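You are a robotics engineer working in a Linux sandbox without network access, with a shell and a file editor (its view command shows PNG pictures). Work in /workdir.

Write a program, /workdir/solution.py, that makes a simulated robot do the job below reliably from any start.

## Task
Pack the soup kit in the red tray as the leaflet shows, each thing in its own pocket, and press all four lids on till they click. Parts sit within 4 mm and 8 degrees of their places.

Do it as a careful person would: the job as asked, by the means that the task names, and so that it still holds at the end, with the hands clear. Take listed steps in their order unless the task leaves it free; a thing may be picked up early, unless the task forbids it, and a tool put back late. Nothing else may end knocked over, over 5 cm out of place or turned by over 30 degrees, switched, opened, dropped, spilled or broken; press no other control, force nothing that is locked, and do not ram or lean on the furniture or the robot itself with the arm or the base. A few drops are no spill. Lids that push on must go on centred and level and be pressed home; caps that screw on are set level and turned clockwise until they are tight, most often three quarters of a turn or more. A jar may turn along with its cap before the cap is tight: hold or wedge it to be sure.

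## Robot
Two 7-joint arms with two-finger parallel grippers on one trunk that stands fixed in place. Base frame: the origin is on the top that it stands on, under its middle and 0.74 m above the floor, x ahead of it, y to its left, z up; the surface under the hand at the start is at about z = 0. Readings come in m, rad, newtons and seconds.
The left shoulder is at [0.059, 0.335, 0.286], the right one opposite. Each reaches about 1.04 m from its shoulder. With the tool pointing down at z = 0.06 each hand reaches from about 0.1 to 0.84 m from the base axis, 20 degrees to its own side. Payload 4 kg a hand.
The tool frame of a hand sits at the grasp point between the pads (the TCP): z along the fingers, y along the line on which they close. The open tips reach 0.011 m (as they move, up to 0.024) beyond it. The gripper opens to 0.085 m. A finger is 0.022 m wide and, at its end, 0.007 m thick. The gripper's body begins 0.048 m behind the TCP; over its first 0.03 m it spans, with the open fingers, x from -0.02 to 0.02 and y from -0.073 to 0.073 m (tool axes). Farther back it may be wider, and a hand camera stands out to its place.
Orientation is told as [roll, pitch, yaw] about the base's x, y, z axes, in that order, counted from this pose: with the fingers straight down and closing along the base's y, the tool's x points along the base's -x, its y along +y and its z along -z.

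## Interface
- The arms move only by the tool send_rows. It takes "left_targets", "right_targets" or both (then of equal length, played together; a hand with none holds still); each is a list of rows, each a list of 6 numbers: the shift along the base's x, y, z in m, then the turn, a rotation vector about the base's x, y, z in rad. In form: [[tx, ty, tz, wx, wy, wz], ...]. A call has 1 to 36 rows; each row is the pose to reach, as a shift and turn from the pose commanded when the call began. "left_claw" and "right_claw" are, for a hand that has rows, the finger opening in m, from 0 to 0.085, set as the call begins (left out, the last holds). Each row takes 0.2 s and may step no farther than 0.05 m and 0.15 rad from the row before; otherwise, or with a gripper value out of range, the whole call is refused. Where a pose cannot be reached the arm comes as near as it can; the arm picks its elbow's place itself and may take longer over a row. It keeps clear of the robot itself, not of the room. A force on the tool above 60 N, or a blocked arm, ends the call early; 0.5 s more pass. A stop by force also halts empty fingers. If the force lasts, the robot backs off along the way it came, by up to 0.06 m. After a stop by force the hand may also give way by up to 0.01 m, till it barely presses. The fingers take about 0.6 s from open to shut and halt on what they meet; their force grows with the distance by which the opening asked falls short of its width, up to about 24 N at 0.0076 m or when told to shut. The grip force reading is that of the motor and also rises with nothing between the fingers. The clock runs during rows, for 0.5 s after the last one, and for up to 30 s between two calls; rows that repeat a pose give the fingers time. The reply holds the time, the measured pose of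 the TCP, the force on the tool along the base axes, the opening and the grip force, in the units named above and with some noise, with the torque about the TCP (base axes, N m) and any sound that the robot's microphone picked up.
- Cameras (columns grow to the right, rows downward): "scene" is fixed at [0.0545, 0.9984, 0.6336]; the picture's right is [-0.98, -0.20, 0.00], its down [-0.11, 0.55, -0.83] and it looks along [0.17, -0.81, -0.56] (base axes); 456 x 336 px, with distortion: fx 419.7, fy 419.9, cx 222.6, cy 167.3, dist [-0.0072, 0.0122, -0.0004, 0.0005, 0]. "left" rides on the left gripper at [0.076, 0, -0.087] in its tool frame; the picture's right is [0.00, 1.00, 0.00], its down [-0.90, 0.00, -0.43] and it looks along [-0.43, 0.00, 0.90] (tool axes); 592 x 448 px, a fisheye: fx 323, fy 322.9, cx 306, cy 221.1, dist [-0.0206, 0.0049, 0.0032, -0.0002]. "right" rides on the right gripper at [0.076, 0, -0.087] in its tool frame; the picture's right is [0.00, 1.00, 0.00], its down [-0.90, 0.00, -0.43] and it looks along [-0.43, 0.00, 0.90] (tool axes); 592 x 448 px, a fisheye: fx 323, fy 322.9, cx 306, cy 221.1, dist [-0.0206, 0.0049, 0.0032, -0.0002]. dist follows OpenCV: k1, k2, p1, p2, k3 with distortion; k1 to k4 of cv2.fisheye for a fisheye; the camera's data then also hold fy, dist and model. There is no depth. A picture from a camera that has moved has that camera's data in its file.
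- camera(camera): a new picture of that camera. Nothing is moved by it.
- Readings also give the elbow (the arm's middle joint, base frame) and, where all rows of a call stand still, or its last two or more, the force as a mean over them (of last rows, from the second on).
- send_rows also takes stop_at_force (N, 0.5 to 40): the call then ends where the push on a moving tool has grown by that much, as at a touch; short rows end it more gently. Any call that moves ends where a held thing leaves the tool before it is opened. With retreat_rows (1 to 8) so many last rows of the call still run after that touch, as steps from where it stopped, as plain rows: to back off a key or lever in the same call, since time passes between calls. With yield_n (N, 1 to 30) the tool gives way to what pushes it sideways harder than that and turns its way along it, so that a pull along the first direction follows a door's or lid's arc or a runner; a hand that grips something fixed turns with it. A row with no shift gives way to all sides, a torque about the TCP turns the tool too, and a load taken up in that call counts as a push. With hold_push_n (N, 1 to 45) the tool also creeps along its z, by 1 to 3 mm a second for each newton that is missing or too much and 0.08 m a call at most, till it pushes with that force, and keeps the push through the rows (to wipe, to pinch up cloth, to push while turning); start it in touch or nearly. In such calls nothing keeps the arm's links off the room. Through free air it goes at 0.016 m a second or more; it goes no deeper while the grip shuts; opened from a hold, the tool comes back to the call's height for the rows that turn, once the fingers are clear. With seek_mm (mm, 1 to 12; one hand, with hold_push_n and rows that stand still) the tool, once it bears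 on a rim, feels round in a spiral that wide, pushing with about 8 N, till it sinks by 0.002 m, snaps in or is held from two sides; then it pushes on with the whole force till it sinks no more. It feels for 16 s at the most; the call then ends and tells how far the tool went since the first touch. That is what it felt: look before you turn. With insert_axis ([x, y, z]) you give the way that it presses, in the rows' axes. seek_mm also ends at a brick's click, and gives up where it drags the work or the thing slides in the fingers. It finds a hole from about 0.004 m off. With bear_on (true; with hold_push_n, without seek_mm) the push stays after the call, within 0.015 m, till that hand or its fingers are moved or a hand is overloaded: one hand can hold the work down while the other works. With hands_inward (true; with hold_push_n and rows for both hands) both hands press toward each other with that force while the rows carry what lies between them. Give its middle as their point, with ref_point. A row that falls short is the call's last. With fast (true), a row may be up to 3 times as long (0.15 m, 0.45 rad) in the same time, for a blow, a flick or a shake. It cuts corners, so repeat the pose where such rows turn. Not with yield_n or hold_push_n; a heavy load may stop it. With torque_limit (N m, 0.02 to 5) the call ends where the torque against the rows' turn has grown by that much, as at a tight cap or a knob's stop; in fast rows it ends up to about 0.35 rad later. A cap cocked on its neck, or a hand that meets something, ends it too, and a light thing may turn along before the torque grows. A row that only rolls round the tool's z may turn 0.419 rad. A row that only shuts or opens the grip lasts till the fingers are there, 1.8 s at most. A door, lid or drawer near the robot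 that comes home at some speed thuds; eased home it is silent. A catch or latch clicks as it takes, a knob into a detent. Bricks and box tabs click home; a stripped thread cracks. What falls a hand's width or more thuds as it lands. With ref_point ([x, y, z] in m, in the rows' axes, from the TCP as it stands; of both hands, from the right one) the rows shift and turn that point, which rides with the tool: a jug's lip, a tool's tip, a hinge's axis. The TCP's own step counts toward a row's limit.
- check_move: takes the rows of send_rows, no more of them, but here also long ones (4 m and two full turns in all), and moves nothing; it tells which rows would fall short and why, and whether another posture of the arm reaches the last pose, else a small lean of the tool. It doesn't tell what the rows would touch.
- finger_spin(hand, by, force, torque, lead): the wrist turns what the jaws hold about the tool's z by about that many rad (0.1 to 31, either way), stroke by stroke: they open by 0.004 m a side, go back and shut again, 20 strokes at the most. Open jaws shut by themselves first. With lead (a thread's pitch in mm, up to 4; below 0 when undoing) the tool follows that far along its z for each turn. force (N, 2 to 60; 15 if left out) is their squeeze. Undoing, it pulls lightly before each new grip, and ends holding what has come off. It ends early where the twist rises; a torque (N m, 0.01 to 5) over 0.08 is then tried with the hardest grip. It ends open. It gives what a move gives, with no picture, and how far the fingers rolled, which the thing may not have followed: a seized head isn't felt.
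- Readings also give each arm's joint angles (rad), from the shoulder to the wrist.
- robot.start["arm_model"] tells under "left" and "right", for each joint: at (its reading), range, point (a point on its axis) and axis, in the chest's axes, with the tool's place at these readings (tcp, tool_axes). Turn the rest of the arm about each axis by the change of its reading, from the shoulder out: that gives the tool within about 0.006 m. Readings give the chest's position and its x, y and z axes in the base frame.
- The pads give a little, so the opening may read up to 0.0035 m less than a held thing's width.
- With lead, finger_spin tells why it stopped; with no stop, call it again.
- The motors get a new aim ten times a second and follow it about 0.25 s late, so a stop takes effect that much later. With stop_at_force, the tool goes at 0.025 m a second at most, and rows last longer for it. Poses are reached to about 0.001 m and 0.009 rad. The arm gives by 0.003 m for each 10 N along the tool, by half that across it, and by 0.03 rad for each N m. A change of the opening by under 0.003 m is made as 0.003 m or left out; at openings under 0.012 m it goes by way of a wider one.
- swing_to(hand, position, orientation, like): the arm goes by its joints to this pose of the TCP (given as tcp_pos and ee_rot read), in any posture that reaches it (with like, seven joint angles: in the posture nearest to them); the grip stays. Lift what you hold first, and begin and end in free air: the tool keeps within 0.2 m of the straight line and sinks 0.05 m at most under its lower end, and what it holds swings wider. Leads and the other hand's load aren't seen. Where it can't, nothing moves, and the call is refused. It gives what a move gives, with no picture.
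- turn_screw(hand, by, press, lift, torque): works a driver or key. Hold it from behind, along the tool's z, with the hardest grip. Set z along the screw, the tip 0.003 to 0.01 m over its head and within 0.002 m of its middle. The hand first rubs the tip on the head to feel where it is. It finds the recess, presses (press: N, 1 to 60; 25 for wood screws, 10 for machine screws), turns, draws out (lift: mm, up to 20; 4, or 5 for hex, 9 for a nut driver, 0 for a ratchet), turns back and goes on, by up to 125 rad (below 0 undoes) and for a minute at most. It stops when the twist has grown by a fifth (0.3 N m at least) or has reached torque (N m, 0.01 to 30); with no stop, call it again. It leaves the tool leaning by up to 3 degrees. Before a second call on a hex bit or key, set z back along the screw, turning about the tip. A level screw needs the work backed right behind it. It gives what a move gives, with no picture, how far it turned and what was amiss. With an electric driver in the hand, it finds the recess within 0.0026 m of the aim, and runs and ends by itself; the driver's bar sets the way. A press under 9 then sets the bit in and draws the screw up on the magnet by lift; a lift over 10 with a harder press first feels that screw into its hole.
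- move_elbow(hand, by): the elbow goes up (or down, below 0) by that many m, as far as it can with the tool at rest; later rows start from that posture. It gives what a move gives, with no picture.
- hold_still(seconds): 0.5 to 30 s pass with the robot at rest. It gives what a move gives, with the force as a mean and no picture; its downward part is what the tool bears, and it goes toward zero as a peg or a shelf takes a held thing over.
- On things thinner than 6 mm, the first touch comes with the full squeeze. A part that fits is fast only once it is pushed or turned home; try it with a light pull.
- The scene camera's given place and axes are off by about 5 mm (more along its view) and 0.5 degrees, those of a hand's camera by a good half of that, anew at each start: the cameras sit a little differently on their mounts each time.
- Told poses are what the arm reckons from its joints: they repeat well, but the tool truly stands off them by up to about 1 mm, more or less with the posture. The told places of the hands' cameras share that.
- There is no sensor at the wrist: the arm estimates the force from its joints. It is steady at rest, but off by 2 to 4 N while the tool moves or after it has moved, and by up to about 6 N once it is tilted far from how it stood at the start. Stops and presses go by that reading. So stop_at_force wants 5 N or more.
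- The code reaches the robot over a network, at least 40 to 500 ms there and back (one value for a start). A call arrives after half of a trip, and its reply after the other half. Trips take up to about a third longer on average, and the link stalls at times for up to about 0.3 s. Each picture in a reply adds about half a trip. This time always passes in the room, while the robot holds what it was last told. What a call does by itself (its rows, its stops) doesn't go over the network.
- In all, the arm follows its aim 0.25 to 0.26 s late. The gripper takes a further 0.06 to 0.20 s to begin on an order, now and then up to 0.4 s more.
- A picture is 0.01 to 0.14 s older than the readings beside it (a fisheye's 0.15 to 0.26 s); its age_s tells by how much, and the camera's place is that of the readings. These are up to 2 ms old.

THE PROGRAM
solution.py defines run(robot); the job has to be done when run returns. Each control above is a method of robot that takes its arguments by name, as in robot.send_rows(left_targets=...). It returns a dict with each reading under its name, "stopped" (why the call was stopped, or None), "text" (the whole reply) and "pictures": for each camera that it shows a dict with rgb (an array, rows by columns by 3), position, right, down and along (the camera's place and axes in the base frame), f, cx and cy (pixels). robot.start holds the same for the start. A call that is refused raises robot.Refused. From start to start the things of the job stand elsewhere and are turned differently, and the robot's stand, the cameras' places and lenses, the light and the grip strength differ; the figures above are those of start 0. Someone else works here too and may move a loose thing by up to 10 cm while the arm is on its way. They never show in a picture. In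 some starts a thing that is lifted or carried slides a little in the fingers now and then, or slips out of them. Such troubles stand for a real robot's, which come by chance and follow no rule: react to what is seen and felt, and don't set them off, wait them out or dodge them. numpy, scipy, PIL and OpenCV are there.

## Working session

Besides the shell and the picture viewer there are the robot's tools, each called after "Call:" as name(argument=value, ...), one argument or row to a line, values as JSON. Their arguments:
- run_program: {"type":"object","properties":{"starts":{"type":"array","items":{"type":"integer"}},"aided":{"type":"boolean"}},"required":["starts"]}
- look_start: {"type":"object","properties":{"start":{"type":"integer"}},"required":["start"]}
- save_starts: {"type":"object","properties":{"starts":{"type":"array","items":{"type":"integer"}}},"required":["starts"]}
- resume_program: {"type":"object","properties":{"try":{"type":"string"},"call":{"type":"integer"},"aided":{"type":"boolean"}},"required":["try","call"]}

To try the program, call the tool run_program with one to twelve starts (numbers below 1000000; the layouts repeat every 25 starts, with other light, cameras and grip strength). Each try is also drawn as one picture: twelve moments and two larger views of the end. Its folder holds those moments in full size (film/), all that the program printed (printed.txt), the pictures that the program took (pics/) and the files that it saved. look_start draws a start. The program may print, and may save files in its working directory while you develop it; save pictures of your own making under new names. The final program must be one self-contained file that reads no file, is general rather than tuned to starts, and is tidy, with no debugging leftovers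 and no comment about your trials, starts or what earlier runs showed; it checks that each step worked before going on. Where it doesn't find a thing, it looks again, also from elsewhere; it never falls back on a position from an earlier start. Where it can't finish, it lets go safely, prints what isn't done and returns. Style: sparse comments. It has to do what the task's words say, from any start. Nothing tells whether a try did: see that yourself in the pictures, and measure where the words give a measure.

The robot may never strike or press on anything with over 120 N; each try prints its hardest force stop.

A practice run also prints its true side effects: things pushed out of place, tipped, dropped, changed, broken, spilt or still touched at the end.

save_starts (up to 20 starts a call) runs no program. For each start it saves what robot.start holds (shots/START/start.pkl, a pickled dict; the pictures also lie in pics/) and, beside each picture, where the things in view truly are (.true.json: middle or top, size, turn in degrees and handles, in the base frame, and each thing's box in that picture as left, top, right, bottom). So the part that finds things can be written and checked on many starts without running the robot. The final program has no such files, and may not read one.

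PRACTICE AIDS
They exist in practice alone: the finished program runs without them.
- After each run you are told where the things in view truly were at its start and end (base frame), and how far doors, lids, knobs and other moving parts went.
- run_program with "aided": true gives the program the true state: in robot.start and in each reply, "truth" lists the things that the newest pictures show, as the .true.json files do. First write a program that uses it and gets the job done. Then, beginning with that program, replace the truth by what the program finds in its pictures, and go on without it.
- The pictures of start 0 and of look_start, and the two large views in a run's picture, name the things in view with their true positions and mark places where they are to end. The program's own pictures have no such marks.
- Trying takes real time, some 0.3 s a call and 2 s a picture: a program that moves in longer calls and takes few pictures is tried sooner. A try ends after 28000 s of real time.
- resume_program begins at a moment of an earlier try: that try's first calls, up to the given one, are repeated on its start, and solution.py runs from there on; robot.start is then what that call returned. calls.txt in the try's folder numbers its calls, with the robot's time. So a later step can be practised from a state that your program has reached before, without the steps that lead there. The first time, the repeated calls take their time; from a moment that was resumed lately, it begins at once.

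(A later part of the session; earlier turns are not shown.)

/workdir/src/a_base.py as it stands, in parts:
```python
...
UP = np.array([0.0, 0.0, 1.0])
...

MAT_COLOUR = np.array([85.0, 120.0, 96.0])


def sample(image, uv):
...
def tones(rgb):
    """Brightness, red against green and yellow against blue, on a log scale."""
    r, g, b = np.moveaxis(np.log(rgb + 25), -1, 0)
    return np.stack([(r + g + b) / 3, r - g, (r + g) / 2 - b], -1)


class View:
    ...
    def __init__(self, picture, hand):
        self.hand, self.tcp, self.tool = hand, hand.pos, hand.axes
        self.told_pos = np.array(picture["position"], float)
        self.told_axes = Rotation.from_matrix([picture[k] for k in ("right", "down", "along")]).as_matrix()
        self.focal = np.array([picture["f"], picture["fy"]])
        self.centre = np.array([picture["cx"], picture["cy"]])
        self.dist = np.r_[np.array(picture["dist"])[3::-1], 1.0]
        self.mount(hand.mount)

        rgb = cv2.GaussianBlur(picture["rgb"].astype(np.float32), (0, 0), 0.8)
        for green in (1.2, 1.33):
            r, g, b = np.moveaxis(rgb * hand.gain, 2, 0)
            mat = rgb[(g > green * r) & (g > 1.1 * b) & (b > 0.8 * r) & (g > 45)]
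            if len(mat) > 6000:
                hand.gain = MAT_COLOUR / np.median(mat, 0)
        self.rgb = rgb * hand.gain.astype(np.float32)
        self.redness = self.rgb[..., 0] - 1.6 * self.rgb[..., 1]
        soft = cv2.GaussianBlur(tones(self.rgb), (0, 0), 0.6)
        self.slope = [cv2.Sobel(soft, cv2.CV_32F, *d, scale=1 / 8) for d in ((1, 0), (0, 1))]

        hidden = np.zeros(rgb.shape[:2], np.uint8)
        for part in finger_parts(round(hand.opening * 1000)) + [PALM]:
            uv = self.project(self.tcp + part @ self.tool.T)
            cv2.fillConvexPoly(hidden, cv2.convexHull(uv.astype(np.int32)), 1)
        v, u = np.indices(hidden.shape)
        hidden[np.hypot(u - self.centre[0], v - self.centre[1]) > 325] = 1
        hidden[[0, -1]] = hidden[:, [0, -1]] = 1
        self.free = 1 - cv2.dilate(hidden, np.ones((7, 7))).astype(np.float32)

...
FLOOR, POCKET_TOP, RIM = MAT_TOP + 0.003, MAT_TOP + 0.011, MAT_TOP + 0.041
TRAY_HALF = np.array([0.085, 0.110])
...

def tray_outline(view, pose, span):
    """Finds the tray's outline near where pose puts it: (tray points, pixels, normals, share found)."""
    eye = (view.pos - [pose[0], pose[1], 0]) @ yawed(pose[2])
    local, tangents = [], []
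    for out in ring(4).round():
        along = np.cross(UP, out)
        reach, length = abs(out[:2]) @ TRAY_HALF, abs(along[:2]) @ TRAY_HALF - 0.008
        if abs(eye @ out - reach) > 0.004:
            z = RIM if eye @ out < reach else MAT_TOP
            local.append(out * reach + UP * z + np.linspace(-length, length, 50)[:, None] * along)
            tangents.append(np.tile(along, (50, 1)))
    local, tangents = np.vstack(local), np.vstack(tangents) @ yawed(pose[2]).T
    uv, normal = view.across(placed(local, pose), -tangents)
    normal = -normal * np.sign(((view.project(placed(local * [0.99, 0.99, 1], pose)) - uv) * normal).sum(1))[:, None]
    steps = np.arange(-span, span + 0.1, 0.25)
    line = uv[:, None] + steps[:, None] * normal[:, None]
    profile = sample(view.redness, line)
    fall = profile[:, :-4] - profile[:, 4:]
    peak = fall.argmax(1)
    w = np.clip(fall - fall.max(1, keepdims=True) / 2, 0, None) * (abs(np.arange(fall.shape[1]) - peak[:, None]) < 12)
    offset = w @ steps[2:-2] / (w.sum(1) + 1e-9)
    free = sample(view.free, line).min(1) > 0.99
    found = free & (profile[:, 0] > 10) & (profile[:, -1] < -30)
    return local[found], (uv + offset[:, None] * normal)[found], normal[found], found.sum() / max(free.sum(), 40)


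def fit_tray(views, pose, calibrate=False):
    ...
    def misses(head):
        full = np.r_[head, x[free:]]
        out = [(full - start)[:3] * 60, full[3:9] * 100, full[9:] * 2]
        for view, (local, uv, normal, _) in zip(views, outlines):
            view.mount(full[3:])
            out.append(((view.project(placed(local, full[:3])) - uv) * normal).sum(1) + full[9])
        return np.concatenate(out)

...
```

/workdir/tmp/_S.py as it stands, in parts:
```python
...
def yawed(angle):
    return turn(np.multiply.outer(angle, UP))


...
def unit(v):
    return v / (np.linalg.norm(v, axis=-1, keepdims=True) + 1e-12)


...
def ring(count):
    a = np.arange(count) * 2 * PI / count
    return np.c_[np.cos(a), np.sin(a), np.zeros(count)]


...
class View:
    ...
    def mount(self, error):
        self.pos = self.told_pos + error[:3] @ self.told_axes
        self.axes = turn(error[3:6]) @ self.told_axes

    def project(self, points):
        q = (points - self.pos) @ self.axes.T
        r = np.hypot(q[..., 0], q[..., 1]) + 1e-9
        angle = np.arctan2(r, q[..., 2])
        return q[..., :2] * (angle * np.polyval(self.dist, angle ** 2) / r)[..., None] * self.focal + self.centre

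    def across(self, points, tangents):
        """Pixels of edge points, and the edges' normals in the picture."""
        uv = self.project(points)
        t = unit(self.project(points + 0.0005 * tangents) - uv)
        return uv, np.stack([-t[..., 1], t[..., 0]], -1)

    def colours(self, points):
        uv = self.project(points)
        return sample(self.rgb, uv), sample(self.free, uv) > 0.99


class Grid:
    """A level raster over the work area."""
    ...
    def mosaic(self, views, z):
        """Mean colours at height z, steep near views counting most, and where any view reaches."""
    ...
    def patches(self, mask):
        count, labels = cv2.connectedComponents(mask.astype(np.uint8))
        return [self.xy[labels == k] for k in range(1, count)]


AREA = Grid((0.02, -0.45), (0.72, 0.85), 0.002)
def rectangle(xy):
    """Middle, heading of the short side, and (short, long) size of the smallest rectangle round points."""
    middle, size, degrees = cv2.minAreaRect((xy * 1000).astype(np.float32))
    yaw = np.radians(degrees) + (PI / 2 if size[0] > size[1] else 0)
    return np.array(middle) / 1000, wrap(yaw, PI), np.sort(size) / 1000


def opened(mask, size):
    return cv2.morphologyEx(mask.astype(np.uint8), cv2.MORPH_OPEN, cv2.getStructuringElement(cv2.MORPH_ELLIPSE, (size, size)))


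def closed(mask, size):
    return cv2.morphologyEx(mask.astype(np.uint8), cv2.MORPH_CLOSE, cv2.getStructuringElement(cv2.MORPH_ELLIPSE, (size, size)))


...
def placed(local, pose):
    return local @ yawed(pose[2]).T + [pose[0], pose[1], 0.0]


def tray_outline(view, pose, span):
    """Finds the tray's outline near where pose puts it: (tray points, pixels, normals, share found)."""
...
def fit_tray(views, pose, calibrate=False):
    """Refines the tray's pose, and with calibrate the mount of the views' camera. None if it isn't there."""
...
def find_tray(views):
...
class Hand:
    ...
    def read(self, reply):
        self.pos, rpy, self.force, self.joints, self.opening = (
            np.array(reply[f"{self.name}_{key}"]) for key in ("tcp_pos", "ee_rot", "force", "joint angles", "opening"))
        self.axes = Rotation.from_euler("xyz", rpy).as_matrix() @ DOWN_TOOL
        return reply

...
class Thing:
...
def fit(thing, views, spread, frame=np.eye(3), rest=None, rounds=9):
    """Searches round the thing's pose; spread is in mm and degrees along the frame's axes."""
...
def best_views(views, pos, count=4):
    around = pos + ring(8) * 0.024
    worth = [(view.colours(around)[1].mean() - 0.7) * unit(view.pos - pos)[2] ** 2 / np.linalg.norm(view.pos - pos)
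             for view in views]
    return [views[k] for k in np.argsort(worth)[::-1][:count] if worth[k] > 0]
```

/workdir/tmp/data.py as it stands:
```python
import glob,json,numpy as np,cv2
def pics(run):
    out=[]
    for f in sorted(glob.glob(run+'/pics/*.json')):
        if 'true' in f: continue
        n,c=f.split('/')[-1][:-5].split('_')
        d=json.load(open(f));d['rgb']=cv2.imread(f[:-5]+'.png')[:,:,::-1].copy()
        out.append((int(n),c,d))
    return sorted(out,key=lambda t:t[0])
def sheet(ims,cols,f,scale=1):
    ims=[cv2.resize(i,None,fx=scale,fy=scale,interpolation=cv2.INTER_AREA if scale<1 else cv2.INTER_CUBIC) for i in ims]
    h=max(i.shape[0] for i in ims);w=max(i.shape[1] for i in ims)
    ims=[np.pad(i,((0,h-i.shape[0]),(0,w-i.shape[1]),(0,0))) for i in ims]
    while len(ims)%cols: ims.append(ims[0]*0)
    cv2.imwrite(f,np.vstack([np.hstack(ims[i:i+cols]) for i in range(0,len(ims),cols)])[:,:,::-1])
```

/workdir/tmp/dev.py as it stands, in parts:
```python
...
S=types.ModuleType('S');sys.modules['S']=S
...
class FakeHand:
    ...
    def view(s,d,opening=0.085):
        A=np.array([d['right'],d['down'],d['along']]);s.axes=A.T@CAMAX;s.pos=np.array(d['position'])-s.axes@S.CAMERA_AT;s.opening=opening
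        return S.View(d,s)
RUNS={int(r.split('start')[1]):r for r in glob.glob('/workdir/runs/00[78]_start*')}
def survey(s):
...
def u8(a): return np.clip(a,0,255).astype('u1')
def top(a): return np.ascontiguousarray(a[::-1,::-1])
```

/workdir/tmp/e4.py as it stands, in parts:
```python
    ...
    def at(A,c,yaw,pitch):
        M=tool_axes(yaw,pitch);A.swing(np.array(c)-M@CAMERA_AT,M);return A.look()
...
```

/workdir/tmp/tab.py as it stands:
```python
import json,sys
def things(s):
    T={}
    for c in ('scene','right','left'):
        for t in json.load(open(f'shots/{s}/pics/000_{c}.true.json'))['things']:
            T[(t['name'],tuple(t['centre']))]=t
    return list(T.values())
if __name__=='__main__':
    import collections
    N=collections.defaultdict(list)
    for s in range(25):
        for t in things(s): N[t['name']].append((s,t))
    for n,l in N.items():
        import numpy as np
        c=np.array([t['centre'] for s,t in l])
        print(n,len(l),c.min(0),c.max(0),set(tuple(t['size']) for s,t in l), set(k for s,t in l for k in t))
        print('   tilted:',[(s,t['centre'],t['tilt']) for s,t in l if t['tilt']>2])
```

```bash
cd /workdir && cat >> tmp/dev.py <<'E'
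RUNS2={int(r.split('start')[1]):r for r in glob.glob('/workdir/runs/015_start*')}
def views(run):
    H={n:FakeHand(n) for n in ('left','right')}
    return [H[c].view(d) for n,c,d in pics(run) if n],H
KN={'black soup ball':'BLACK_BALL','white fish ball':'WHITE_BALL','small lime':'LIME','braised quail egg':'EGG','fried tofu piece':'TOFU','dumpling':'DUMPLING','white seasoning pot':'WHITE_POT','yellow seasoning pot':'YELLOW_POT','blue seasoning pot':'BLUE_POT','pot lid':'POT_LID'}
KN={k:getattr(S,v) for k,v in KN.items()}
np.set_printoptions(precision=2,suppress=True,linewidth=200)
E
cat > tmp/a.py <<'E'
from dev import *
from scipy.optimize import least_squares
for s in sorted(RUNS2):
    V,H=views(RUNS2[s]);t0=S.find_tray(V[:7])
    for n,idx in (('right',range(7,15)),('left',range(15,23))):
        vs=[V[i] for i in idx]
        t=S.fit_tray(vs,t0,True);m=H[n].mount.copy()
        O=[S.tray_outline(v,t,5) for v in vs]
        def res(x,parts=False):
            out=[]
            for v,(l,uv,nn,_) in zip(vs,O):
                v.mount(x[3:9]);rim=l[:,2]>0.03
                l=l*np.r_[1+x[11:13]/S.TRAY_HALF,1]+S.UP*rim[:,None]*x[13]
                out.append(((v.project(S.placed(l,x[:3]))-uv)*nn).sum(1)+np.where(rim,x[9],x[10]))
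            return out if parts else np.concatenate(out+[x[13:14]*1e4,x[10:11]*.1])
        r=least_squares(res,np.r_[t,m,m[6],0,0,0],loss='soft_l1',f_scale=.3,x_scale=np.r_[[1e-3]*9,1,1,1e-3,1e-3,1e-3])
        x=r.x
        print(s,n,'tray',t*1000,'m',m[:6]*1000,m[6].round(2),'| ext',x[:3]*1000,x[3:9]*1000,x[9:11],x[11:13]*1000,np.median(abs(r.fun)).round(2))
        if s==27:
            for v,p in zip(vs,res(x,True)): print('    ',len(p),p.mean().round(2),p.std().round(2))
E
python3 tmp/a.py
```

```text
27 right tray [380.89 172.94  -7.05] m [-1.66 -1.42 -6.25 -7.4  -5.55 -2.08] -1.11 | ext [380.88 172.94  -6.6 ] [-1.58 -1.64 -6.22 -5.27 -5.39 -1.43] [-0.55 -1.3 ] [-0.41 -0.37] 0.19
     169 0.1 0.18
     181 0.29 0.63
     110 -0.28 0.19
     124 -0.24 0.32
     170 0.13 0.25
     180 0.16 0.28
     68 -0.07 0.13
     116 -0.17 0.19
27 left tray [380.56 172.83   5.46] m [-2.28  4.55 -0.84  2.67 -2.63  5.01] -0.49 | ext [380.53 172.78   5.45] [-2.3   4.26 -1.33  4.97 -2.61  5.12] [-0.23 -1.82] [0.12 0.19] 0.26
     117 0.03 0.18
     125 -0.26 0.21
     174 -0.16 0.28
     182 0.14 0.43
     111 -0.1 0.12
     168 -0.17 0.4
     174 0.2 0.17
     182 0.3 0.55
33 right tray [382.41  72.    -5.67] m [-1.13  1.65  3.91 -1.97  1.51 -8.88] -0.76 | ext [382.39  72.    -4.7 ] [-1.09  1.49  3.49 -0.57  1.38 -7.7 ] [-0.67 -1.33] [0.18 0.32] 0.2
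33 left tray [383.07  71.47   8.61] m [-0.84 -0.16 -0.79  0.94 -3.37  9.2 ] -0.57 | ext [383.05  71.46   7.4 ] [-0.91 -0.34 -1.31  2.54 -3.21  7.75] [-0.67 -1.6 ] [0.3  0.61] 0.15
38 right tray [381.72  71.57  -5.91] m [-0.92  0.55 -0.92 -0.13  2.13 -1.38] -0.79 | ext [381.7   71.54  -4.32] [-0.85  0.23 -1.43  2.38  1.94  0.46] [-0.46 -1.59] [0.05 0.21] 0.15
38 left tray [382.09  71.09   9.12] m [-3.07  1.29 -1.16  0.7   0.65 13.06] -0.47 | ext [382.08  71.09   7.94] [-3.12  1.12 -2.3   1.67  0.95 11.8 ] [-1.06 -2.1 ] [1.02 1.33] 0.19
44 right tray [382.76  71.69  -6.08] m [ 0.05  2.6  -1.53 -3.51 -2.9  -9.4 ] -0.81 | ext [382.76  71.68  -5.35] [ 0.15  2.36 -1.71 -1.4  -2.78 -8.33] [-0.38 -1.2 ] [-0.21 -0.08] 0.22
44 left tray [382.84  72.15   8.77] m [ 0.31  3.5  -1.34 -0.52 -3.76  7.43] -0.66 | ext [382.82  72.17   8.08] [ 0.27  3.28 -2.08  1.17 -3.61  6.57] [-0.68 -1.58] [0.41 0.64] 0.17
47 right tray [382.02  71.64  -5.83] m [-0.82 -0.85  5.41  6.09 -0.1  -5.64] -0.87 | ext [382.03  71.62  -5.14] [-0.74 -1.1   5.28  8.44  0.01 -4.69] [-0.31 -1.23] [-0.31 -0.22] 0.15
47 left tray [382.    71.78   7.17] m [ 1.32  0.42 -0.34 -2.22 -2.81  7.4 ] -0.51 | ext [381.98  71.78   5.46] [ 1.34  0.24 -0.87 -1.38 -2.35  5.68] [-0.73 -1.31] [0.49 0.58] 0.18
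49 right tray [381.18 171.37  -7.7 ] m [ -2.07   1.41   4.22   0.24   0.17 -13.26] -0.72 | ext [381.17 171.38  -7.89] [ -1.93   1.2    4.17   2.2    0.65 -13.09] [-0.21 -0.97] [-0.3  -0.29] 0.3
49 left tray [382.27 171.97   8.27] m [ 0.15  3.49 -4.41 -0.63 -2.27  7.05] -0.35 | ext [382.26 171.99   7.53] [ 0.1   3.32 -4.77  0.71 -2.28  6.21] [-0.39 -1.07] [0.17 0.41] 0.19
```

```bash
cd /workdir && cat > tmp/a.py <<'E'
from dev import *
s=33
V,H=views(RUNS2[s]);t0=S.find_tray(V[:7])
ims=[]
for n,idx in (('right',range(7,15)),):
    vs=[V[i] for i in idx]
    t=S.fit_tray(vs,t0,True);m=H[n].mount.copy()
    for v in vs:
        l,uv,nn,_=S.tray_outline(v,t,5)
        p=v.project(S.placed(l,t));r=((uv-p)*nn).sum(1)-m[6]
        im=u8(v.rgb*1.2).copy()
        for a,b,c in zip(p,nn,r): cv2.line(im,tuple(a.round().astype(int)),tuple((a+b*c*30).round().astype(int)),(255,255,0),1)
        ims.append(im[:380])
sheet(ims,3,'tmp/m0.png',1)
E
python3 tmp/a.py
```

```text
(no output)
```

View /workdir/tmp/m0.png

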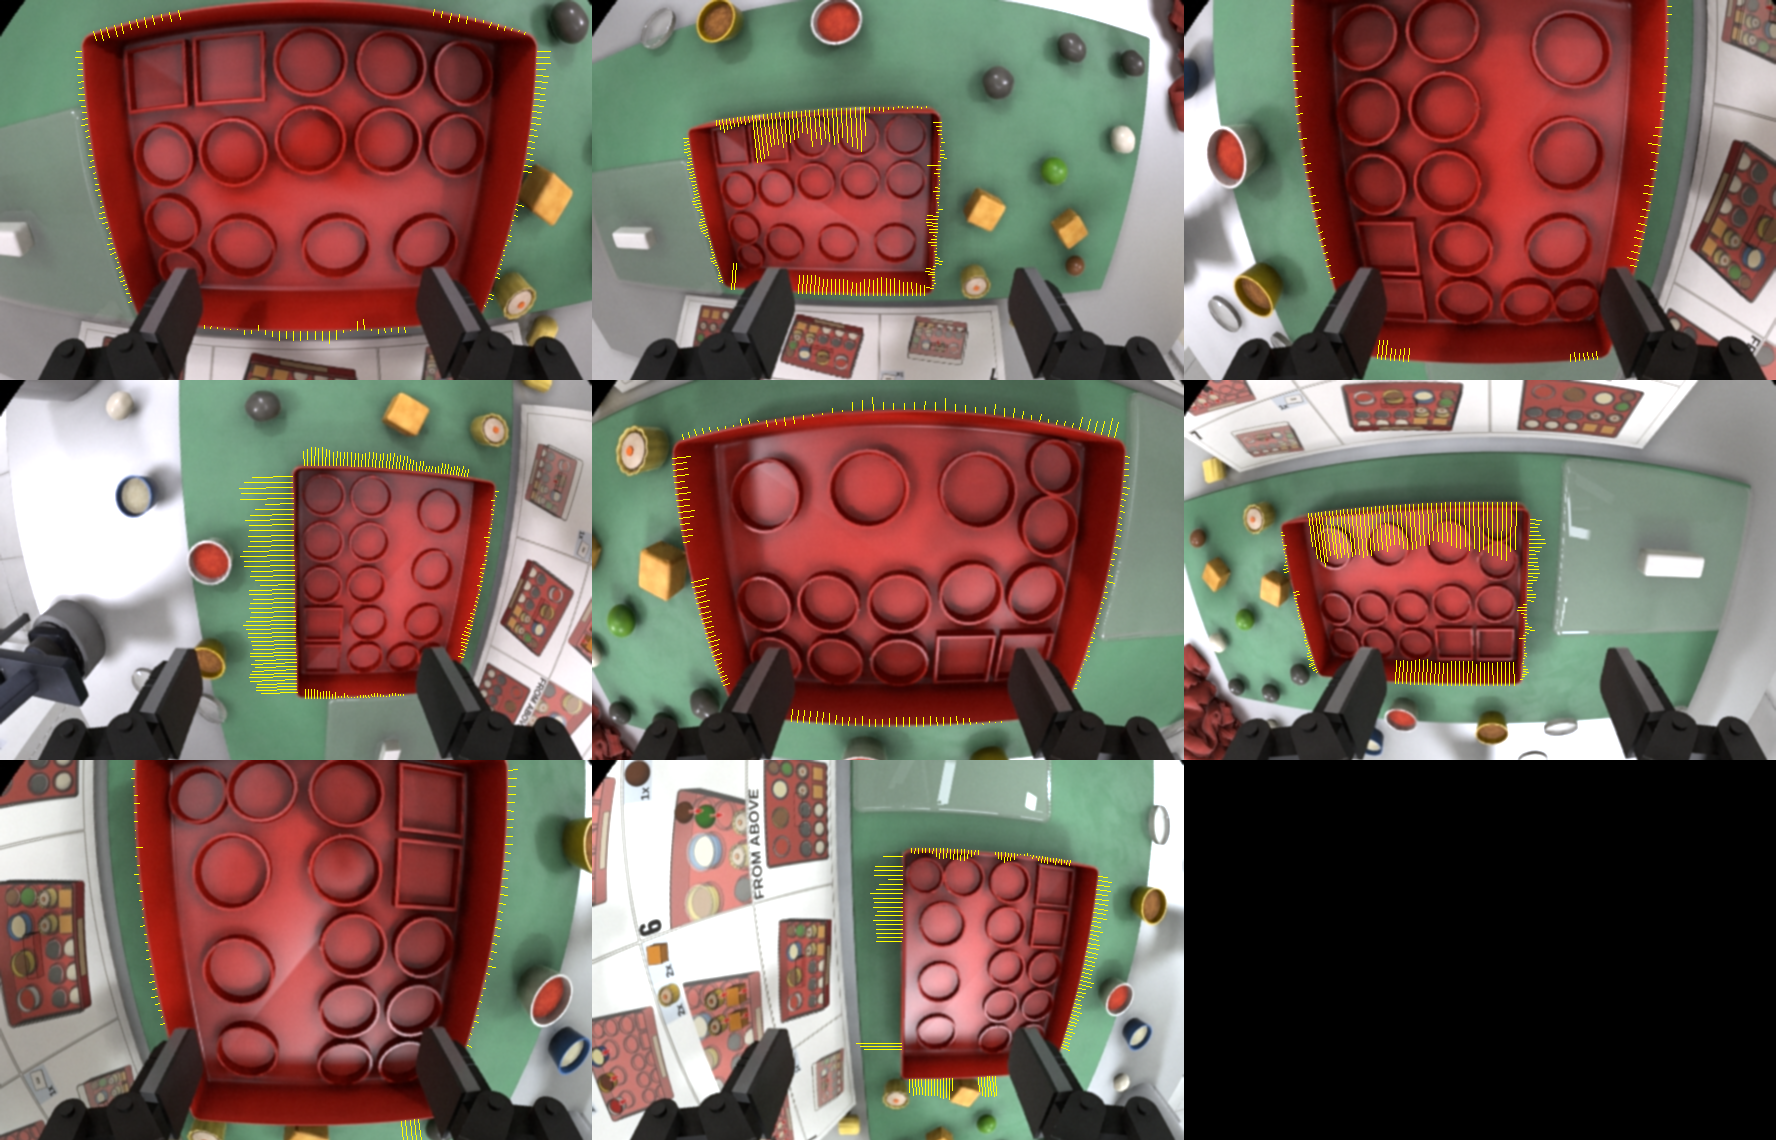

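```bash
cd /workdir && cat > tmp/a.py <<'E'
from dev import *
from scipy.optimize import least_squares
sample=S.sample
def outline(view,pose,span,img,lim):
    eye=(view.pos-[pose[0],pose[1],0])@S.yawed(pose[2]);local=[];tg=[]
    for out in S.ring(4).round():
        along=np.cross(S.UP,out);reach,length=abs(out[:2])@S.TRAY_HALF,abs(along[:2])@S.TRAY_HALF-0.008
        if eye@out<reach-lim:
            local.append(out*reach+S.UP*S.RIM+np.linspace(-length,length,50)[:,None]*along);tg.append(np.tile(along,(50,1)))
    local,tg=np.vstack(local),np.vstack(tg)@S.yawed(pose[2]).T
    uv,n=view.across(S.placed(local,pose),-tg)
    n=-n*np.sign(((view.project(S.placed(local*[.99,.99,1],pose))-uv)*n).sum(1))[:,None]
    st=np.arange(-span,span+.1,.25);line=uv[:,None]+st[:,None]*n[:,None]
    pr=sample(img,line);fall=pr[:,4:]-pr[:,:-4];peak=fall.argmax(1)
    w=np.clip(fall-fall.max(1,keepdims=True)/2,0,None)*(abs(np.arange(fall.shape[1])-peak[:,None])<12)
    off=w@st[2:-2]/(w.sum(1)+1e-9);red=sample(view.redness,line)
    f=(sample(view.free,line).min(1)>.99)&(red[:,0]>10)&(red[:,-1]<-30)
    return local[f],(uv+off[:,None]*n)[f],n[f]
D={}
for s in sorted(RUNS2):
    V,H=views(RUNS2[s]);t0=S.find_tray(V[:7]);P=[d['rgb'].astype('f4') for n,c,d in pics(RUNS2[s]) if n]
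    for n,idx in (('right',range(7,15)),('left',range(15,23))):
        vs=[V[i] for i in idx];t=S.fit_tray(vs,t0,True);D[s,n]=(vs,[P[i] for i in idx],t,H[n].mount.copy())
for name,fn,lim in [('G',lambda p:p[...,1],.025),('G2.2',lambda p:p[...,1]**2.2,.025),('G2.2',lambda p:p[...,1]**2.2,.0),('red',lambda p:1.6*p[...,1]-p[...,0],.025)]:
    out=[]
    for (s,n),(vs,ps,t,m) in D.items():
        for v in vs: v.mount(m)
        O=[outline(v,t,5,cv2.GaussianBlur(fn(p),(0,0),.8),lim) for v,p in zip(vs,ps)]
        def res(x):
            o=[]
            for v,(l,uv,nn) in zip(vs,O):
                v.mount(x[3:9]);l=l*np.r_[1+x[10:12]/S.TRAY_HALF,1]
                o.append(((v.project(S.placed(l,x[:3]))-uv)*nn).sum(1)+x[9])
            return np.concatenate(o)
        r=least_squares(res,np.r_[t,m,0,0],loss='soft_l1',f_scale=.3,x_scale=np.r_[[1e-3]*9,1,1e-3,1e-3]);x=r.x
        out.append(np.r_[x[:9]*1000,x[9],x[10:]*1000,np.median(abs(r.fun))])
    print(name,lim);print(np.array(out))
E
python3 tmp/a.py
```

```text
G 0.025
[[380.79 172.83   3.42  -1.76  -1.93  -6.56  -3.77  -7.75   9.95  -0.25  -0.94  -1.05   0.15]
 [380.58 172.76  -0.02  -2.28   3.94  -0.87   5.72  -1.68  -0.68  -0.04  -0.83  -0.83   0.23]
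 [382.28  71.87   0.51  -1.03   0.96   3.92   1.12   0.75  -1.26  -0.27  -1.03  -0.95   0.14]
 [383.03  71.48   0.72  -0.89  -0.83  -1.19   4.11  -2.31   0.91  -0.44  -0.53  -0.27   0.17]
 [381.61  71.48   0.99  -0.98  -0.15  -1.3    3.06   0.65   6.1   -0.26  -0.77  -0.69   0.14]
 [382.12  71.08   3.17  -3.04   0.77  -1.74   2.62   1.6    7.33  -1.05   0.09   0.3    0.17]
 [382.72  71.58   2.63   0.04   1.59  -2.01   0.93  -4.54  -0.01  -0.02  -0.99  -1.02   0.13]
 [382.86  72.14   1.14   0.27   2.61  -2.15   3.45  -2.62  -0.55  -0.42  -0.43  -0.29   0.16]
 [382.02  71.53   0.8   -0.79  -1.35   5.64   9.41  -1.03   1.48  -0.08  -1.2   -1.18   0.09]
 [382.03  71.75   1.47   1.26  -0.06  -0.4    0.17  -2.18   1.19  -0.46  -0.59  -0.57   0.09]
 [381.17 171.21   1.57  -1.96   0.81   4.36   3.66  -0.97  -2.96   0.26  -1.28  -1.44   0.2 ]
 [382.31 171.94   0.68   0.12   2.84  -4.43   2.27  -1.2   -0.85  -0.04  -0.8   -0.64   0.18]]
G2.2 0.025
[[380.77 172.69   3.76  -1.8   -1.8   -6.54  -3.91  -8.1   10.47   0.17  -0.83  -0.87   0.18]
 [380.59 172.67  -1.1   -2.21   3.97  -0.8    5.87  -1.37  -1.42   0.33  -0.7   -0.66   0.25]
 [382.25  71.83   1.22  -1.06   1.11   3.77   0.78   0.42  -0.7    0.16  -0.87  -0.77   0.18]
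 [383.04  71.4    0.26  -0.86  -0.57  -1.21   3.5   -2.14   0.67  -0.1   -0.36  -0.07   0.21]
 [381.61  71.38   1.72  -0.99  -0.22  -1.5    3.71   0.4    6.82   0.13  -0.62  -0.46   0.18]
 [382.1   71.03   1.62  -2.95   0.76  -1.86   2.65   2.18   6.02  -0.46   0.17   0.41   0.18]
 [382.74  71.52   3.8    0.02   1.45  -2.29   1.54  -4.91   1.23   0.47  -0.81  -0.83   0.21]
 [382.88  72.07  -1.94   0.33   2.62  -2.48   3.41  -1.97  -3.42   0.05  -0.17  -0.03   0.2 ]
 [382.    71.5    1.09  -0.81  -1.17   5.52   8.89  -1.18   1.66   0.13  -0.89  -0.88   0.1 ]
 [382.02  71.75   1.15   1.29  -0.04  -0.5    0.32  -2.02   0.88   0.18  -0.48  -0.48   0.11]
 [381.15 171.1    2.19  -2.04   0.91   4.31   3.42  -1.42  -2.7    0.57  -1.12  -1.28   0.26]
 [382.33 171.81  -0.67   0.21   2.92  -4.5    2.33  -0.65  -1.85   0.29  -0.59  -0.4    0.22]]
G2.2 0.0
[[380.8  172.69   4.79  -1.82  -2.2   -6.82  -2.32  -8.32  11.41   0.43  -0.93  -0.97   0.2 ]
 [380.55 172.67   1.1   -2.27   4.04  -0.43   5.32  -2.18   0.81   0.2   -0.84  -0.79   0.26]
 [382.25  71.82   2.11  -1.07   1.13   3.63   0.85   0.19   0.21   0.22  -0.79  -0.71   0.19]
 [382.99  71.39   1.    -0.9   -0.77  -1.09   4.05  -2.5    1.36  -0.03  -0.56  -0.24   0.23]
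 [381.63  71.39   0.7   -0.95  -0.17  -1.29   3.46   0.75   5.96   0.12  -0.74  -0.57   0.19]
 [382.04  71.02   2.58  -2.97   0.56  -1.7    3.25   1.81   7.14  -0.4   -0.05   0.22   0.2 ]
 [382.85  71.52   4.32   0.04   2.19  -2.02  -1.04  -4.85   1.28   0.18  -0.61  -0.62   0.22]
 [382.94  72.06   1.82   0.29   2.91  -1.95   2.27  -2.64  -0.42  -0.14  -0.29  -0.15   0.22]
 [382.    71.51   0.5   -0.79  -1.24   5.59   9.12  -1.01   1.33   0.19  -1.    -0.99   0.12]
 [382.    71.74   2.25   1.26  -0.13  -0.35   0.52  -2.31   1.69   0.22  -0.64  -0.61   0.12]
 [381.14 171.1    2.25  -2.02   0.84   4.31   3.78  -1.34  -2.65   0.68  -1.2   -1.37   0.26]
 [382.28 171.81   0.86   0.18   2.72  -4.26   2.96  -1.14  -0.38   0.38  -0.85  -0.65   0.23]]
red 0.025
[[380.83 172.88   1.64  -1.7   -1.99  -7.13  -3.16  -7.32   8.3   -0.18  -0.18  -0.23   0.1 ]
 [380.57 172.81   1.4   -2.32   4.19  -1.34   5.43  -2.12   0.67  -0.04  -0.02   0.01   0.22]
 [382.4   71.92  -0.19  -1.04   1.22   3.51   0.85   0.98  -2.47  -0.25  -0.17  -0.12   0.13]
 [383.08  71.46   3.1   -0.89  -0.52  -1.39   3.61  -2.64   3.36  -0.42   0.19   0.44   0.13]
 [381.72  71.48   0.95  -0.94   0.14  -1.58   3.03   0.93   5.9   -0.27   0.03   0.08   0.1 ]
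 [382.16  71.08   3.54  -3.07   1.22  -2.09   1.6    1.5    7.59  -0.95   0.91   1.16   0.13]
 [382.69  71.62   1.69   0.05   1.96  -2.11   0.23  -4.16  -1.16  -0.07  -0.29  -0.26   0.09]
 [382.82  72.18   1.94   0.3    2.97  -2.3    2.77  -2.6    0.25  -0.43   0.33   0.52   0.13]
 [382.07  71.55  -0.34  -0.8   -1.14   5.19   8.97  -0.94   0.55  -0.13  -0.37  -0.38   0.08]
 [382.03  71.74   2.15   1.28   0.19  -0.77  -0.17  -2.29   2.16  -0.33   0.14   0.17   0.09]
 [381.21 171.32   0.63  -1.93   1.     3.81   3.47  -0.75  -3.5    0.16  -0.34  -0.47   0.18]
 [382.29 172.05   1.16   0.13   3.15  -5.     1.88  -1.25  -0.36  -0.14   0.16   0.33   0.13]]
```

```bash
cd /workdir && python3 - <<'E'
import re
s=open('src/a_base.py').read()
a=s.index('def tray_outline');b=s.index('    steps = np.arange(-span')
s=s[:a]+'''def tray_outline(view, pose, span):
    """Finds the rim's outer edge near where pose puts it: (tray points, pixels, normals, share found)."""
    eye = (view.pos - [pose[0], pose[1], 0]) @ yawed(pose[2])
    local, tangents = [], []
    for out in ring(4).round():
        along = np.cross(UP, out)
        reach, length = abs(out[:2]) @ TRAY_HALF, abs(along[:2]) @ TRAY_HALF - 0.008
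        if eye @ out < reach - 0.02:  # a wall seen edge-on is too thin to measure
            local.append(out * reach + UP * RIM + np.linspace(-length, length, 50)[:, None] * along)
            tangents.append(np.tile(along, (50, 1)))
    local, tangents = np.vstack(local), np.vstack(tangents) @ yawed(pose[2]).T
    uv, normal = view.across(placed(local, pose), tangents)
'''+s[b:]
s=s.replace('''        soft = cv2.GaussianBlur(tones(self.rgb), (0, 0), 0.6)
        self.slope = [cv2.Sobel(soft, cv2.CV_32F, *d, scale=1 / 8) for d in ((1, 0), (0, 1))]
''','''        soft = cv2.GaussianBlur(self.rgb, (0, 0), 0.6) @ OPPONENTS
        light = cv2.GaussianBlur(soft[..., 0], (0, 0), 8)[..., None] + 25
        self.slope = [cv2.Sobel(soft, cv2.CV_32F, *d, scale=1 / 8) / light for d in ((1, 0), (0, 1))]
''')
s=s.replace('''    r, g, b = np.moveaxis(np.log(rgb + 25), -1, 0)
    return np.stack([(r + g + b) / 3, r - g, (r + g) / 2 - b], -1)
''','''    return np.log(rgb + 25) @ OPPONENTS
''')
s=s.replace('''MAT_COLOUR = np.array([85.0, 120.0, 96.0])
''','''MAT_COLOUR = np.array([85.0, 120.0, 96.0])
OPPONENTS = np.array([[1 / 3, 1, 0.5], [1 / 3, -1, 0.5], [1 / 3, 0, -1]], np.float32)
''')
s=s.replace("full[3:9] * 100, full[9:] * 2]","full[3:9] * 100, full[9:] * 10]")
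open('src/a_base.py','w').write(s)
E
cat >> tmp/dev.py <<'E'
def survey2(s):
    V,H=views(RUNS2[s]);t0=S.find_tray(V[:7])
    T=[S.fit_tray([V[i] for i in idx],t0,True) for idx in (range(7,15),range(15,23))]
    for v in V: v.mount(v.hand.mount)
    return V,H,t0,T
def anysurvey(s): return survey2(s) if s in RUNS2 else survey(s)
E
cat > tmp/a.py <<'E'
from dev import *
res={}
for s in sorted(RUNS2):
    V,H,t0,T=survey2(s);print(s,T[0]*1000,T[1]*1000,[H[n].mount*1000 for n in H])
    for t in truth(s%25):
        k=KN[t['name']]
        if t['tilt']>2 and k.form!='ball': continue
        th=S.Thing(k,np.array(t['centre']),S.yawed(np.radians(t['yaw'])))
        v=S.best_views(V,th.pos)
        f=S.fit(th,v,(3,3,3,0,0,5 if k.form=='box' else 0))
        res.setdefault(k.name,[]).append(np.r_[(f.pos-th.pos)*1000,f.score,len(v)])
for k,r in res.items(): r=np.array(r);print(k,len(r),r.mean(0),r.std(0),r[:,3].min())
E
python3 tmp/a.py
```

```text
27 [380.82 172.89   2.1 ] [380.56 172.82   1.42] [array([-2.3 ,  4.18, -1.36,  5.53, -2.04,  0.74, -3.8 ]), array([  -1.72,   -1.99,   -7.27,   -3.31,   -7.4 ,    8.49, -289.47])]
33 [382.43  71.91   1.09] [383.09  71.46   2.38] [array([ -0.85,  -0.64,  -1.42,   4.44,  -2.47,   2.84, -24.33]), array([  -1.09,    1.39,    3.39,    0.31,    0.58,   -1.42, -293.88])]
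38 [381.72  71.48   1.19] [382.1   71.04   4.19] [array([ -3.12,   0.87,  -1.62,   3.77,   1.03,   8.01, -56.74]), array([  -0.95,    0.12,   -1.65,    3.27,    0.81,    6.18, -154.54])]
44 [382.77  71.62   2.37] [382.88  72.16   2.39] [array([  0.31,   3.03,  -2.05,   3.04,  -2.63,   0.7 , -28.63]), array([   0.01,    2.26,   -2.21,   -0.75,   -4.45,   -0.58, -213.27])]
47 [382.06  71.54   0.66] [382.03  71.74   2.14] [array([   1.28,    0.15,   -0.72,    0.25,   -2.31,    2.19, -143.82]), array([  -0.86,   -1.1 ,    4.87,    8.62,   -1.4 ,    1.58, -344.2 ])]
49 [381.21 171.32   1.92] [382.29 172.03   1.46] [array([ 0.16,  3.08, -4.88,  2.23, -1.19, -0.01, 45.75]), array([  -2.02,    1.13,    3.61,    2.76,   -1.29,   -2.72, -168.11])]
black ball 18 [ 0.28 -0.25 -1.14  0.58  3.89] [0.88 0.56 0.85 0.07 0.46] 0.5069687390240567
white ball 18 [0.22 0.11 0.86 0.53 3.94] [1.02 0.54 0.97 0.15 0.23] 0.28000176473996397
tofu 11 [-0.21  0.44 -1.69  0.57  4.  ] [0.78 0.26 1.   0.02 0.  ] 0.5454411977080205
dumpling 9 [0.08 0.21 0.19 0.56 4.  ] [1.03 0.38 1.   0.02 0.  ] 0.5180243787986158
lime 6 [-0.16  0.22 -1.06  0.66  3.83] [0.87 0.57 0.45 0.04 0.37] 0.6202379779014667
egg 6 [-0.1   0.36 -1.08  0.7   4.  ] [1.03 0.46 0.54 0.02 0.  ] 0.6604004006665393
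white pot 6 [-0.51 -0.19 -0.02  0.68  4.  ] [0.86 0.4  2.47 0.1  0.  ] 0.5022327783874552
blue pot 6 [-0.55 -0.7  -0.15  0.64  4.  ] [0.73 0.36 1.74 0.03 0.  ] 0.5891736271193758
pot lid 4 [-0.35  0.37 -1.44  0.58  4.  ] [0.86 0.96 1.04 0.03 0.  ] 0.5240629426718286
yellow pot 4 [ 0.47 -0.49 -0.65  0.69  3.75] [0.47 0.38 0.49 0.01 0.43] 0.6750286448318846
```

```bash
cd /workdir && cat > tmp/a.py <<'E'
from dev import *
ims=[]
for s in sorted(RUNS)+[38,44,49]:
    V,H,t0,T=anysurvey(s);t=T[0]
    G=S.Grid((0.02,t[1]-0.5),(0.8,t[1]+0.68),0.0025)
    z=np.maximum(0.01,(G.xy[...,0]-0.52)*1.3*(abs(G.xy[...,1]-t[1])<0.24))
    pts=G.at(z);tot=np.zeros(pts.shape);W=np.zeros(pts.shape[:2])
    for v in V:
        rgb,free=v.colours(pts);ray=v.pos-pts;n=np.where((z>0.011)[...,None],S.unit(np.array([-1.3,0,1])),S.UP)
        w=free*np.clip((S.unit(ray)*n).sum(-1),0,1)**10/(ray**2).sum(-1);tot+=rgb*w[...,None];W+=w
    im=top(u8(tot/(W[...,None]+1e-9)))
    for y in (-.2,.2): u=int((0.68-y)/.0025);cv2.line(im,(u,0),(u,130),(0,0,255))
    cv2.line(im,(0,112),(471,112),(0,0,255));cv2.putText(im,str(s),(5,20),0,.6,(255,255,0))
    ims.append(im)
    rgb,seen=S.AREA.mosaic(V,0.01);a=S.tones(rgb)
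    xy=max(S.AREA.patches(S.opened(S.closed(seen&(a[...,1]<-0.15)&(abs(a[...,2])<.2),3),7)),key=len);m,yaw,size=S.rectangle(xy)
    print(s,t*1000,(m-t[:2])*1000,round(yaw,3),size*1000)
sheet(ims[:12],4,'tmp/m0.png')
E
python3 tmp/a.py
```

```text
0 [380.98 172.12   2.08] [-29.98 -11.12] 0.0 [314. 718.]
2 [381.21 172.08   0.25] [-29.21 -12.08] 0.0 [316. 716.]
5 [381.6   72.87  -0.73] [-30.6  -10.87] 0.0 [314. 716.]
8 [382.62  71.01  -0.25] [-30.62 -11.01] 0.0 [316. 716.]
9 [382.94 171.22  -1.2 ] [-30.94 -11.22] 0.0 [316. 716.]
10 [381.46 172.48   0.01] [-30.46 -11.48] 0.0 [314. 718.]
17 [381.35  22.05  -0.  ] [-30.35 -11.05] 0.0 [314. 718.]
18 [381.65  71.2   -0.57] [-29.65 -11.2 ] 0.0 [316. 716.]
21 [382.38 172.14  -0.31] [-30.38 -11.14] 0.0 [316. 718.]
22 [382.17  73.27  -1.04] [-31.17 -11.27] 0.0 [318. 716.]
38 [381.72  71.48   1.19] [-29.72 -10.48] 0.0 [316. 718.]
44 [382.77  71.62   2.37] [-30.77 -10.62] 0.0 [316. 718.]
49 [381.21 171.32   1.92] [-29.86 -10.35] -0.004 [316.65 719.28]
```

View /workdir/tmp/m0.png

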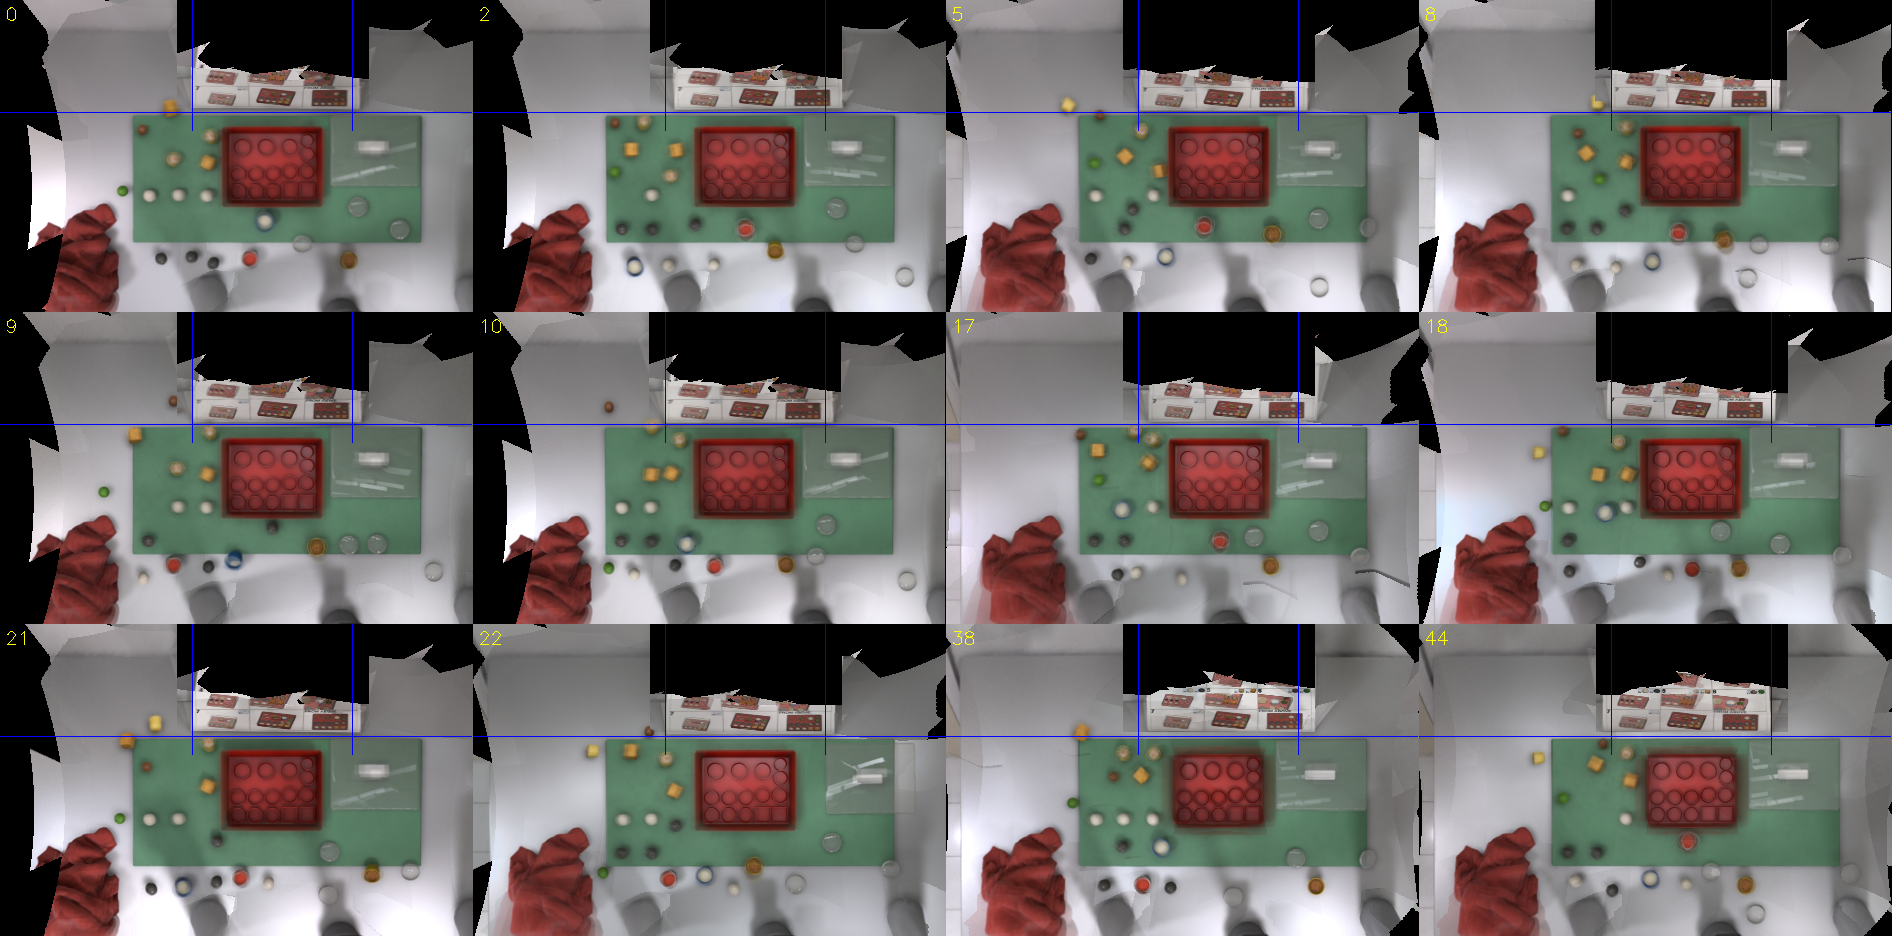

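```bash
cd /workdir && cat > tmp/a.py <<'E'
from dev import *
ims=[]
for s in (44,47):
    V,H,t0,T=anysurvey(s);t=T[0]
    # leaflet plane by photo-consistency
    best=[]
    for x0 in np.arange(.505,.535,.003):
        for ang in np.arange(46,62,1.5):
            a=np.radians(ang);u,y=np.meshgrid(np.arange(.02,.16,.002),np.arange(-.17,.17,.002)+t[1],indexing='ij')
            p=np.dstack([x0+u*np.cos(a),y,u*np.sin(a)]);C=[];F=[]
            for v in V[7:23]:
                c,f=v.colours(p);C.append(S.tones(c)[...,1]);F.append(f)
            C=np.array(C);F=np.array(F);m=(C*F).sum(0)/(F.sum(0)+1e-6)
            best.append((((C-m)**2*F).sum()/F.sum(),x0,ang))
    print(s,sorted(best)[:3]);_,x0,ang=min(best);a=np.radians(ang)
    u,y=np.meshgrid(np.arange(-.03,.36,.001),np.arange(-.27,.27,.001)+t[1],indexing='ij');p=np.dstack([x0+u*np.cos(a),y,u*np.sin(a)])
    tot=np.zeros(p.shape);W=np.zeros(u.shape);n=np.array([-np.sin(a),0,np.cos(a)])
    for v in V:
        c,f=v.colours(p);w=f*np.clip(S.unit(v.pos-p)@n,0,1)**6;tot+=c*w[...,None];W+=w
    ims.append(top(u8(tot/(W[...,None]+1e-9))))
    rgb,seen=S.AREA.mosaic(V,.03);ims.append(top(u8(rgb*seen[...,None])))
    if s==44:
        G=S.Grid((.03,.42),(.33,.85),.002);cost=[]
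        zs=np.arange(0,.12,.005)
        for z in zs:
            C=[];F=[]
            for v in [V[0]]+V[23:]:
                c,f=v.colours(G.at(z));C.append(np.log(c+25));F.append(f[...,None])
            C=np.array(C);F=np.array(F);m=(C*F).sum(0)/(F.sum(0)+1e-6)
            cost.append(cv2.GaussianBlur((((C-m)**2*F).sum((0,3))/np.maximum(F.sum((0,3))-1,.01)+(F.sum((0,3))<2)),(0,0),3))
        h=zs[np.argmin(cost,0)];print((h[::8,::8]*1000).astype(int)[::-1,::-1])
ims.append(u8(V[-2].rgb));ims.append(u8(V[-3].rgb))
sheet(ims,3,'tmp/m0.png')
E
python3 tmp/a.py
```

```text
44 [(np.float64(0.0011445112890321536), np.float64(0.529), np.float64(59.5)), (np.float64(0.0013768846840590207), np.float64(0.526), np.float64(58.0)), (np.float64(0.0015100557685061298), np.float64(0.529), np.float64(61.0))]
[[  0   0   0   0   5   0   0   0   5  20  45  75 110 115 115  70   0   0   0   5  20   0   0   0   0   0   0]
 [  0   0   0   0   0   0   0   5   5  20  45  80 115  80   0   0   0   0   0   0   0   0   0   0   0   0   0]
 [  0   0   0   0   0   0   0   0   0  20  15  40 115   0   0   0   0   0   0   0   0   5   5   5  20   0   0]
 [  0   0   0   0   0   0   0  10   0  15  15  35   0   0   0   0   0   0   0   0  30   5  10   5  15   0   0]
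 [  0   0   0   0   0   0   0  10   0  15   0   0   0   0   0   0  10   5  85  20  25  25  10   5   5   0   0]
 [  0   0   0   0   0   0   0   0   0  15   0   0   0   0   0  85  10  60  65  50  45   0   0   0   5   0   0]
 [  0   0   0   0   0   0   0   0   0   0  10   5   0  10  20  65  55  60  60  65  45  15   0   0   0   0   0]
 [  0   0   0   0   0   0   0   0   0   0   5   5   5  10  20  55  65  85  70  65  65  55   5   0   0   0   0]
 [  0   0   0   0   0   0   0   0   0   0   5  10  15  15  50 115 115  85  90  95  45  45   0   5   0   0   0]
 [  0   0   0  10   0   0   0   0   0   0  20  25  35  35  95 105 105  70 115 115 115  50  50   0   0   0  20]
 [  0   0   0  20   0   0   0   0   0   0  25  35  25  75 100 100 115 115  60 115 115  70  50  10   5   0   5]
 [  0   0   0  35 100 115   0   0   0   0  20  30   5  70 115  90 110 115  35 115 115 105  50  15  10   0   0]
 [  0   0   0  50 115 115   0   0   0   0  15  20  45 100 115  80  95 115  20 115 115  85  40   5   5  85   0]
 [  0   0   5  70 115 115 115   0   0   0   5   0  45  90 115  65 115 115 115 115 115 115  25  30 115  80  65]
 [  0   0  20  90 115 115 115   0   0   0   0  25  35  65  95 115 115  95 115 115 115 110 105  15 110  55  45]
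 [  0   0  40  90 115 115 115  25  35  40   0  15  25  50 115  90 110 105 105 100 100 100  95  90  85  30  10]
 [  0   0  60  90 110 115  10  15  20  25   0  65 115 110 110  75 100  70  85  85  85  85  85  80  75 110   0]
 [  0  10  60  85 100 115   0   0  10   0  40 115 100  95  40  50  55  60  70  70  70  65  70  70 100 100  25]
 [  0  10  60  75  90 105   0   0   0  10  40  95  80  90  35  40  45  55  60  65  60  55  95 100 100 100 100]]
47 [(np.float64(0.0007865607173156616), np.float64(0.523), np.float64(61.0)), (np.float64(0.000798704684192881), np.float64(0.523), np.float64(59.5)), (np.float64(0.0008673651676175783), np.float64(0.52), np.float64(58.0))]
```

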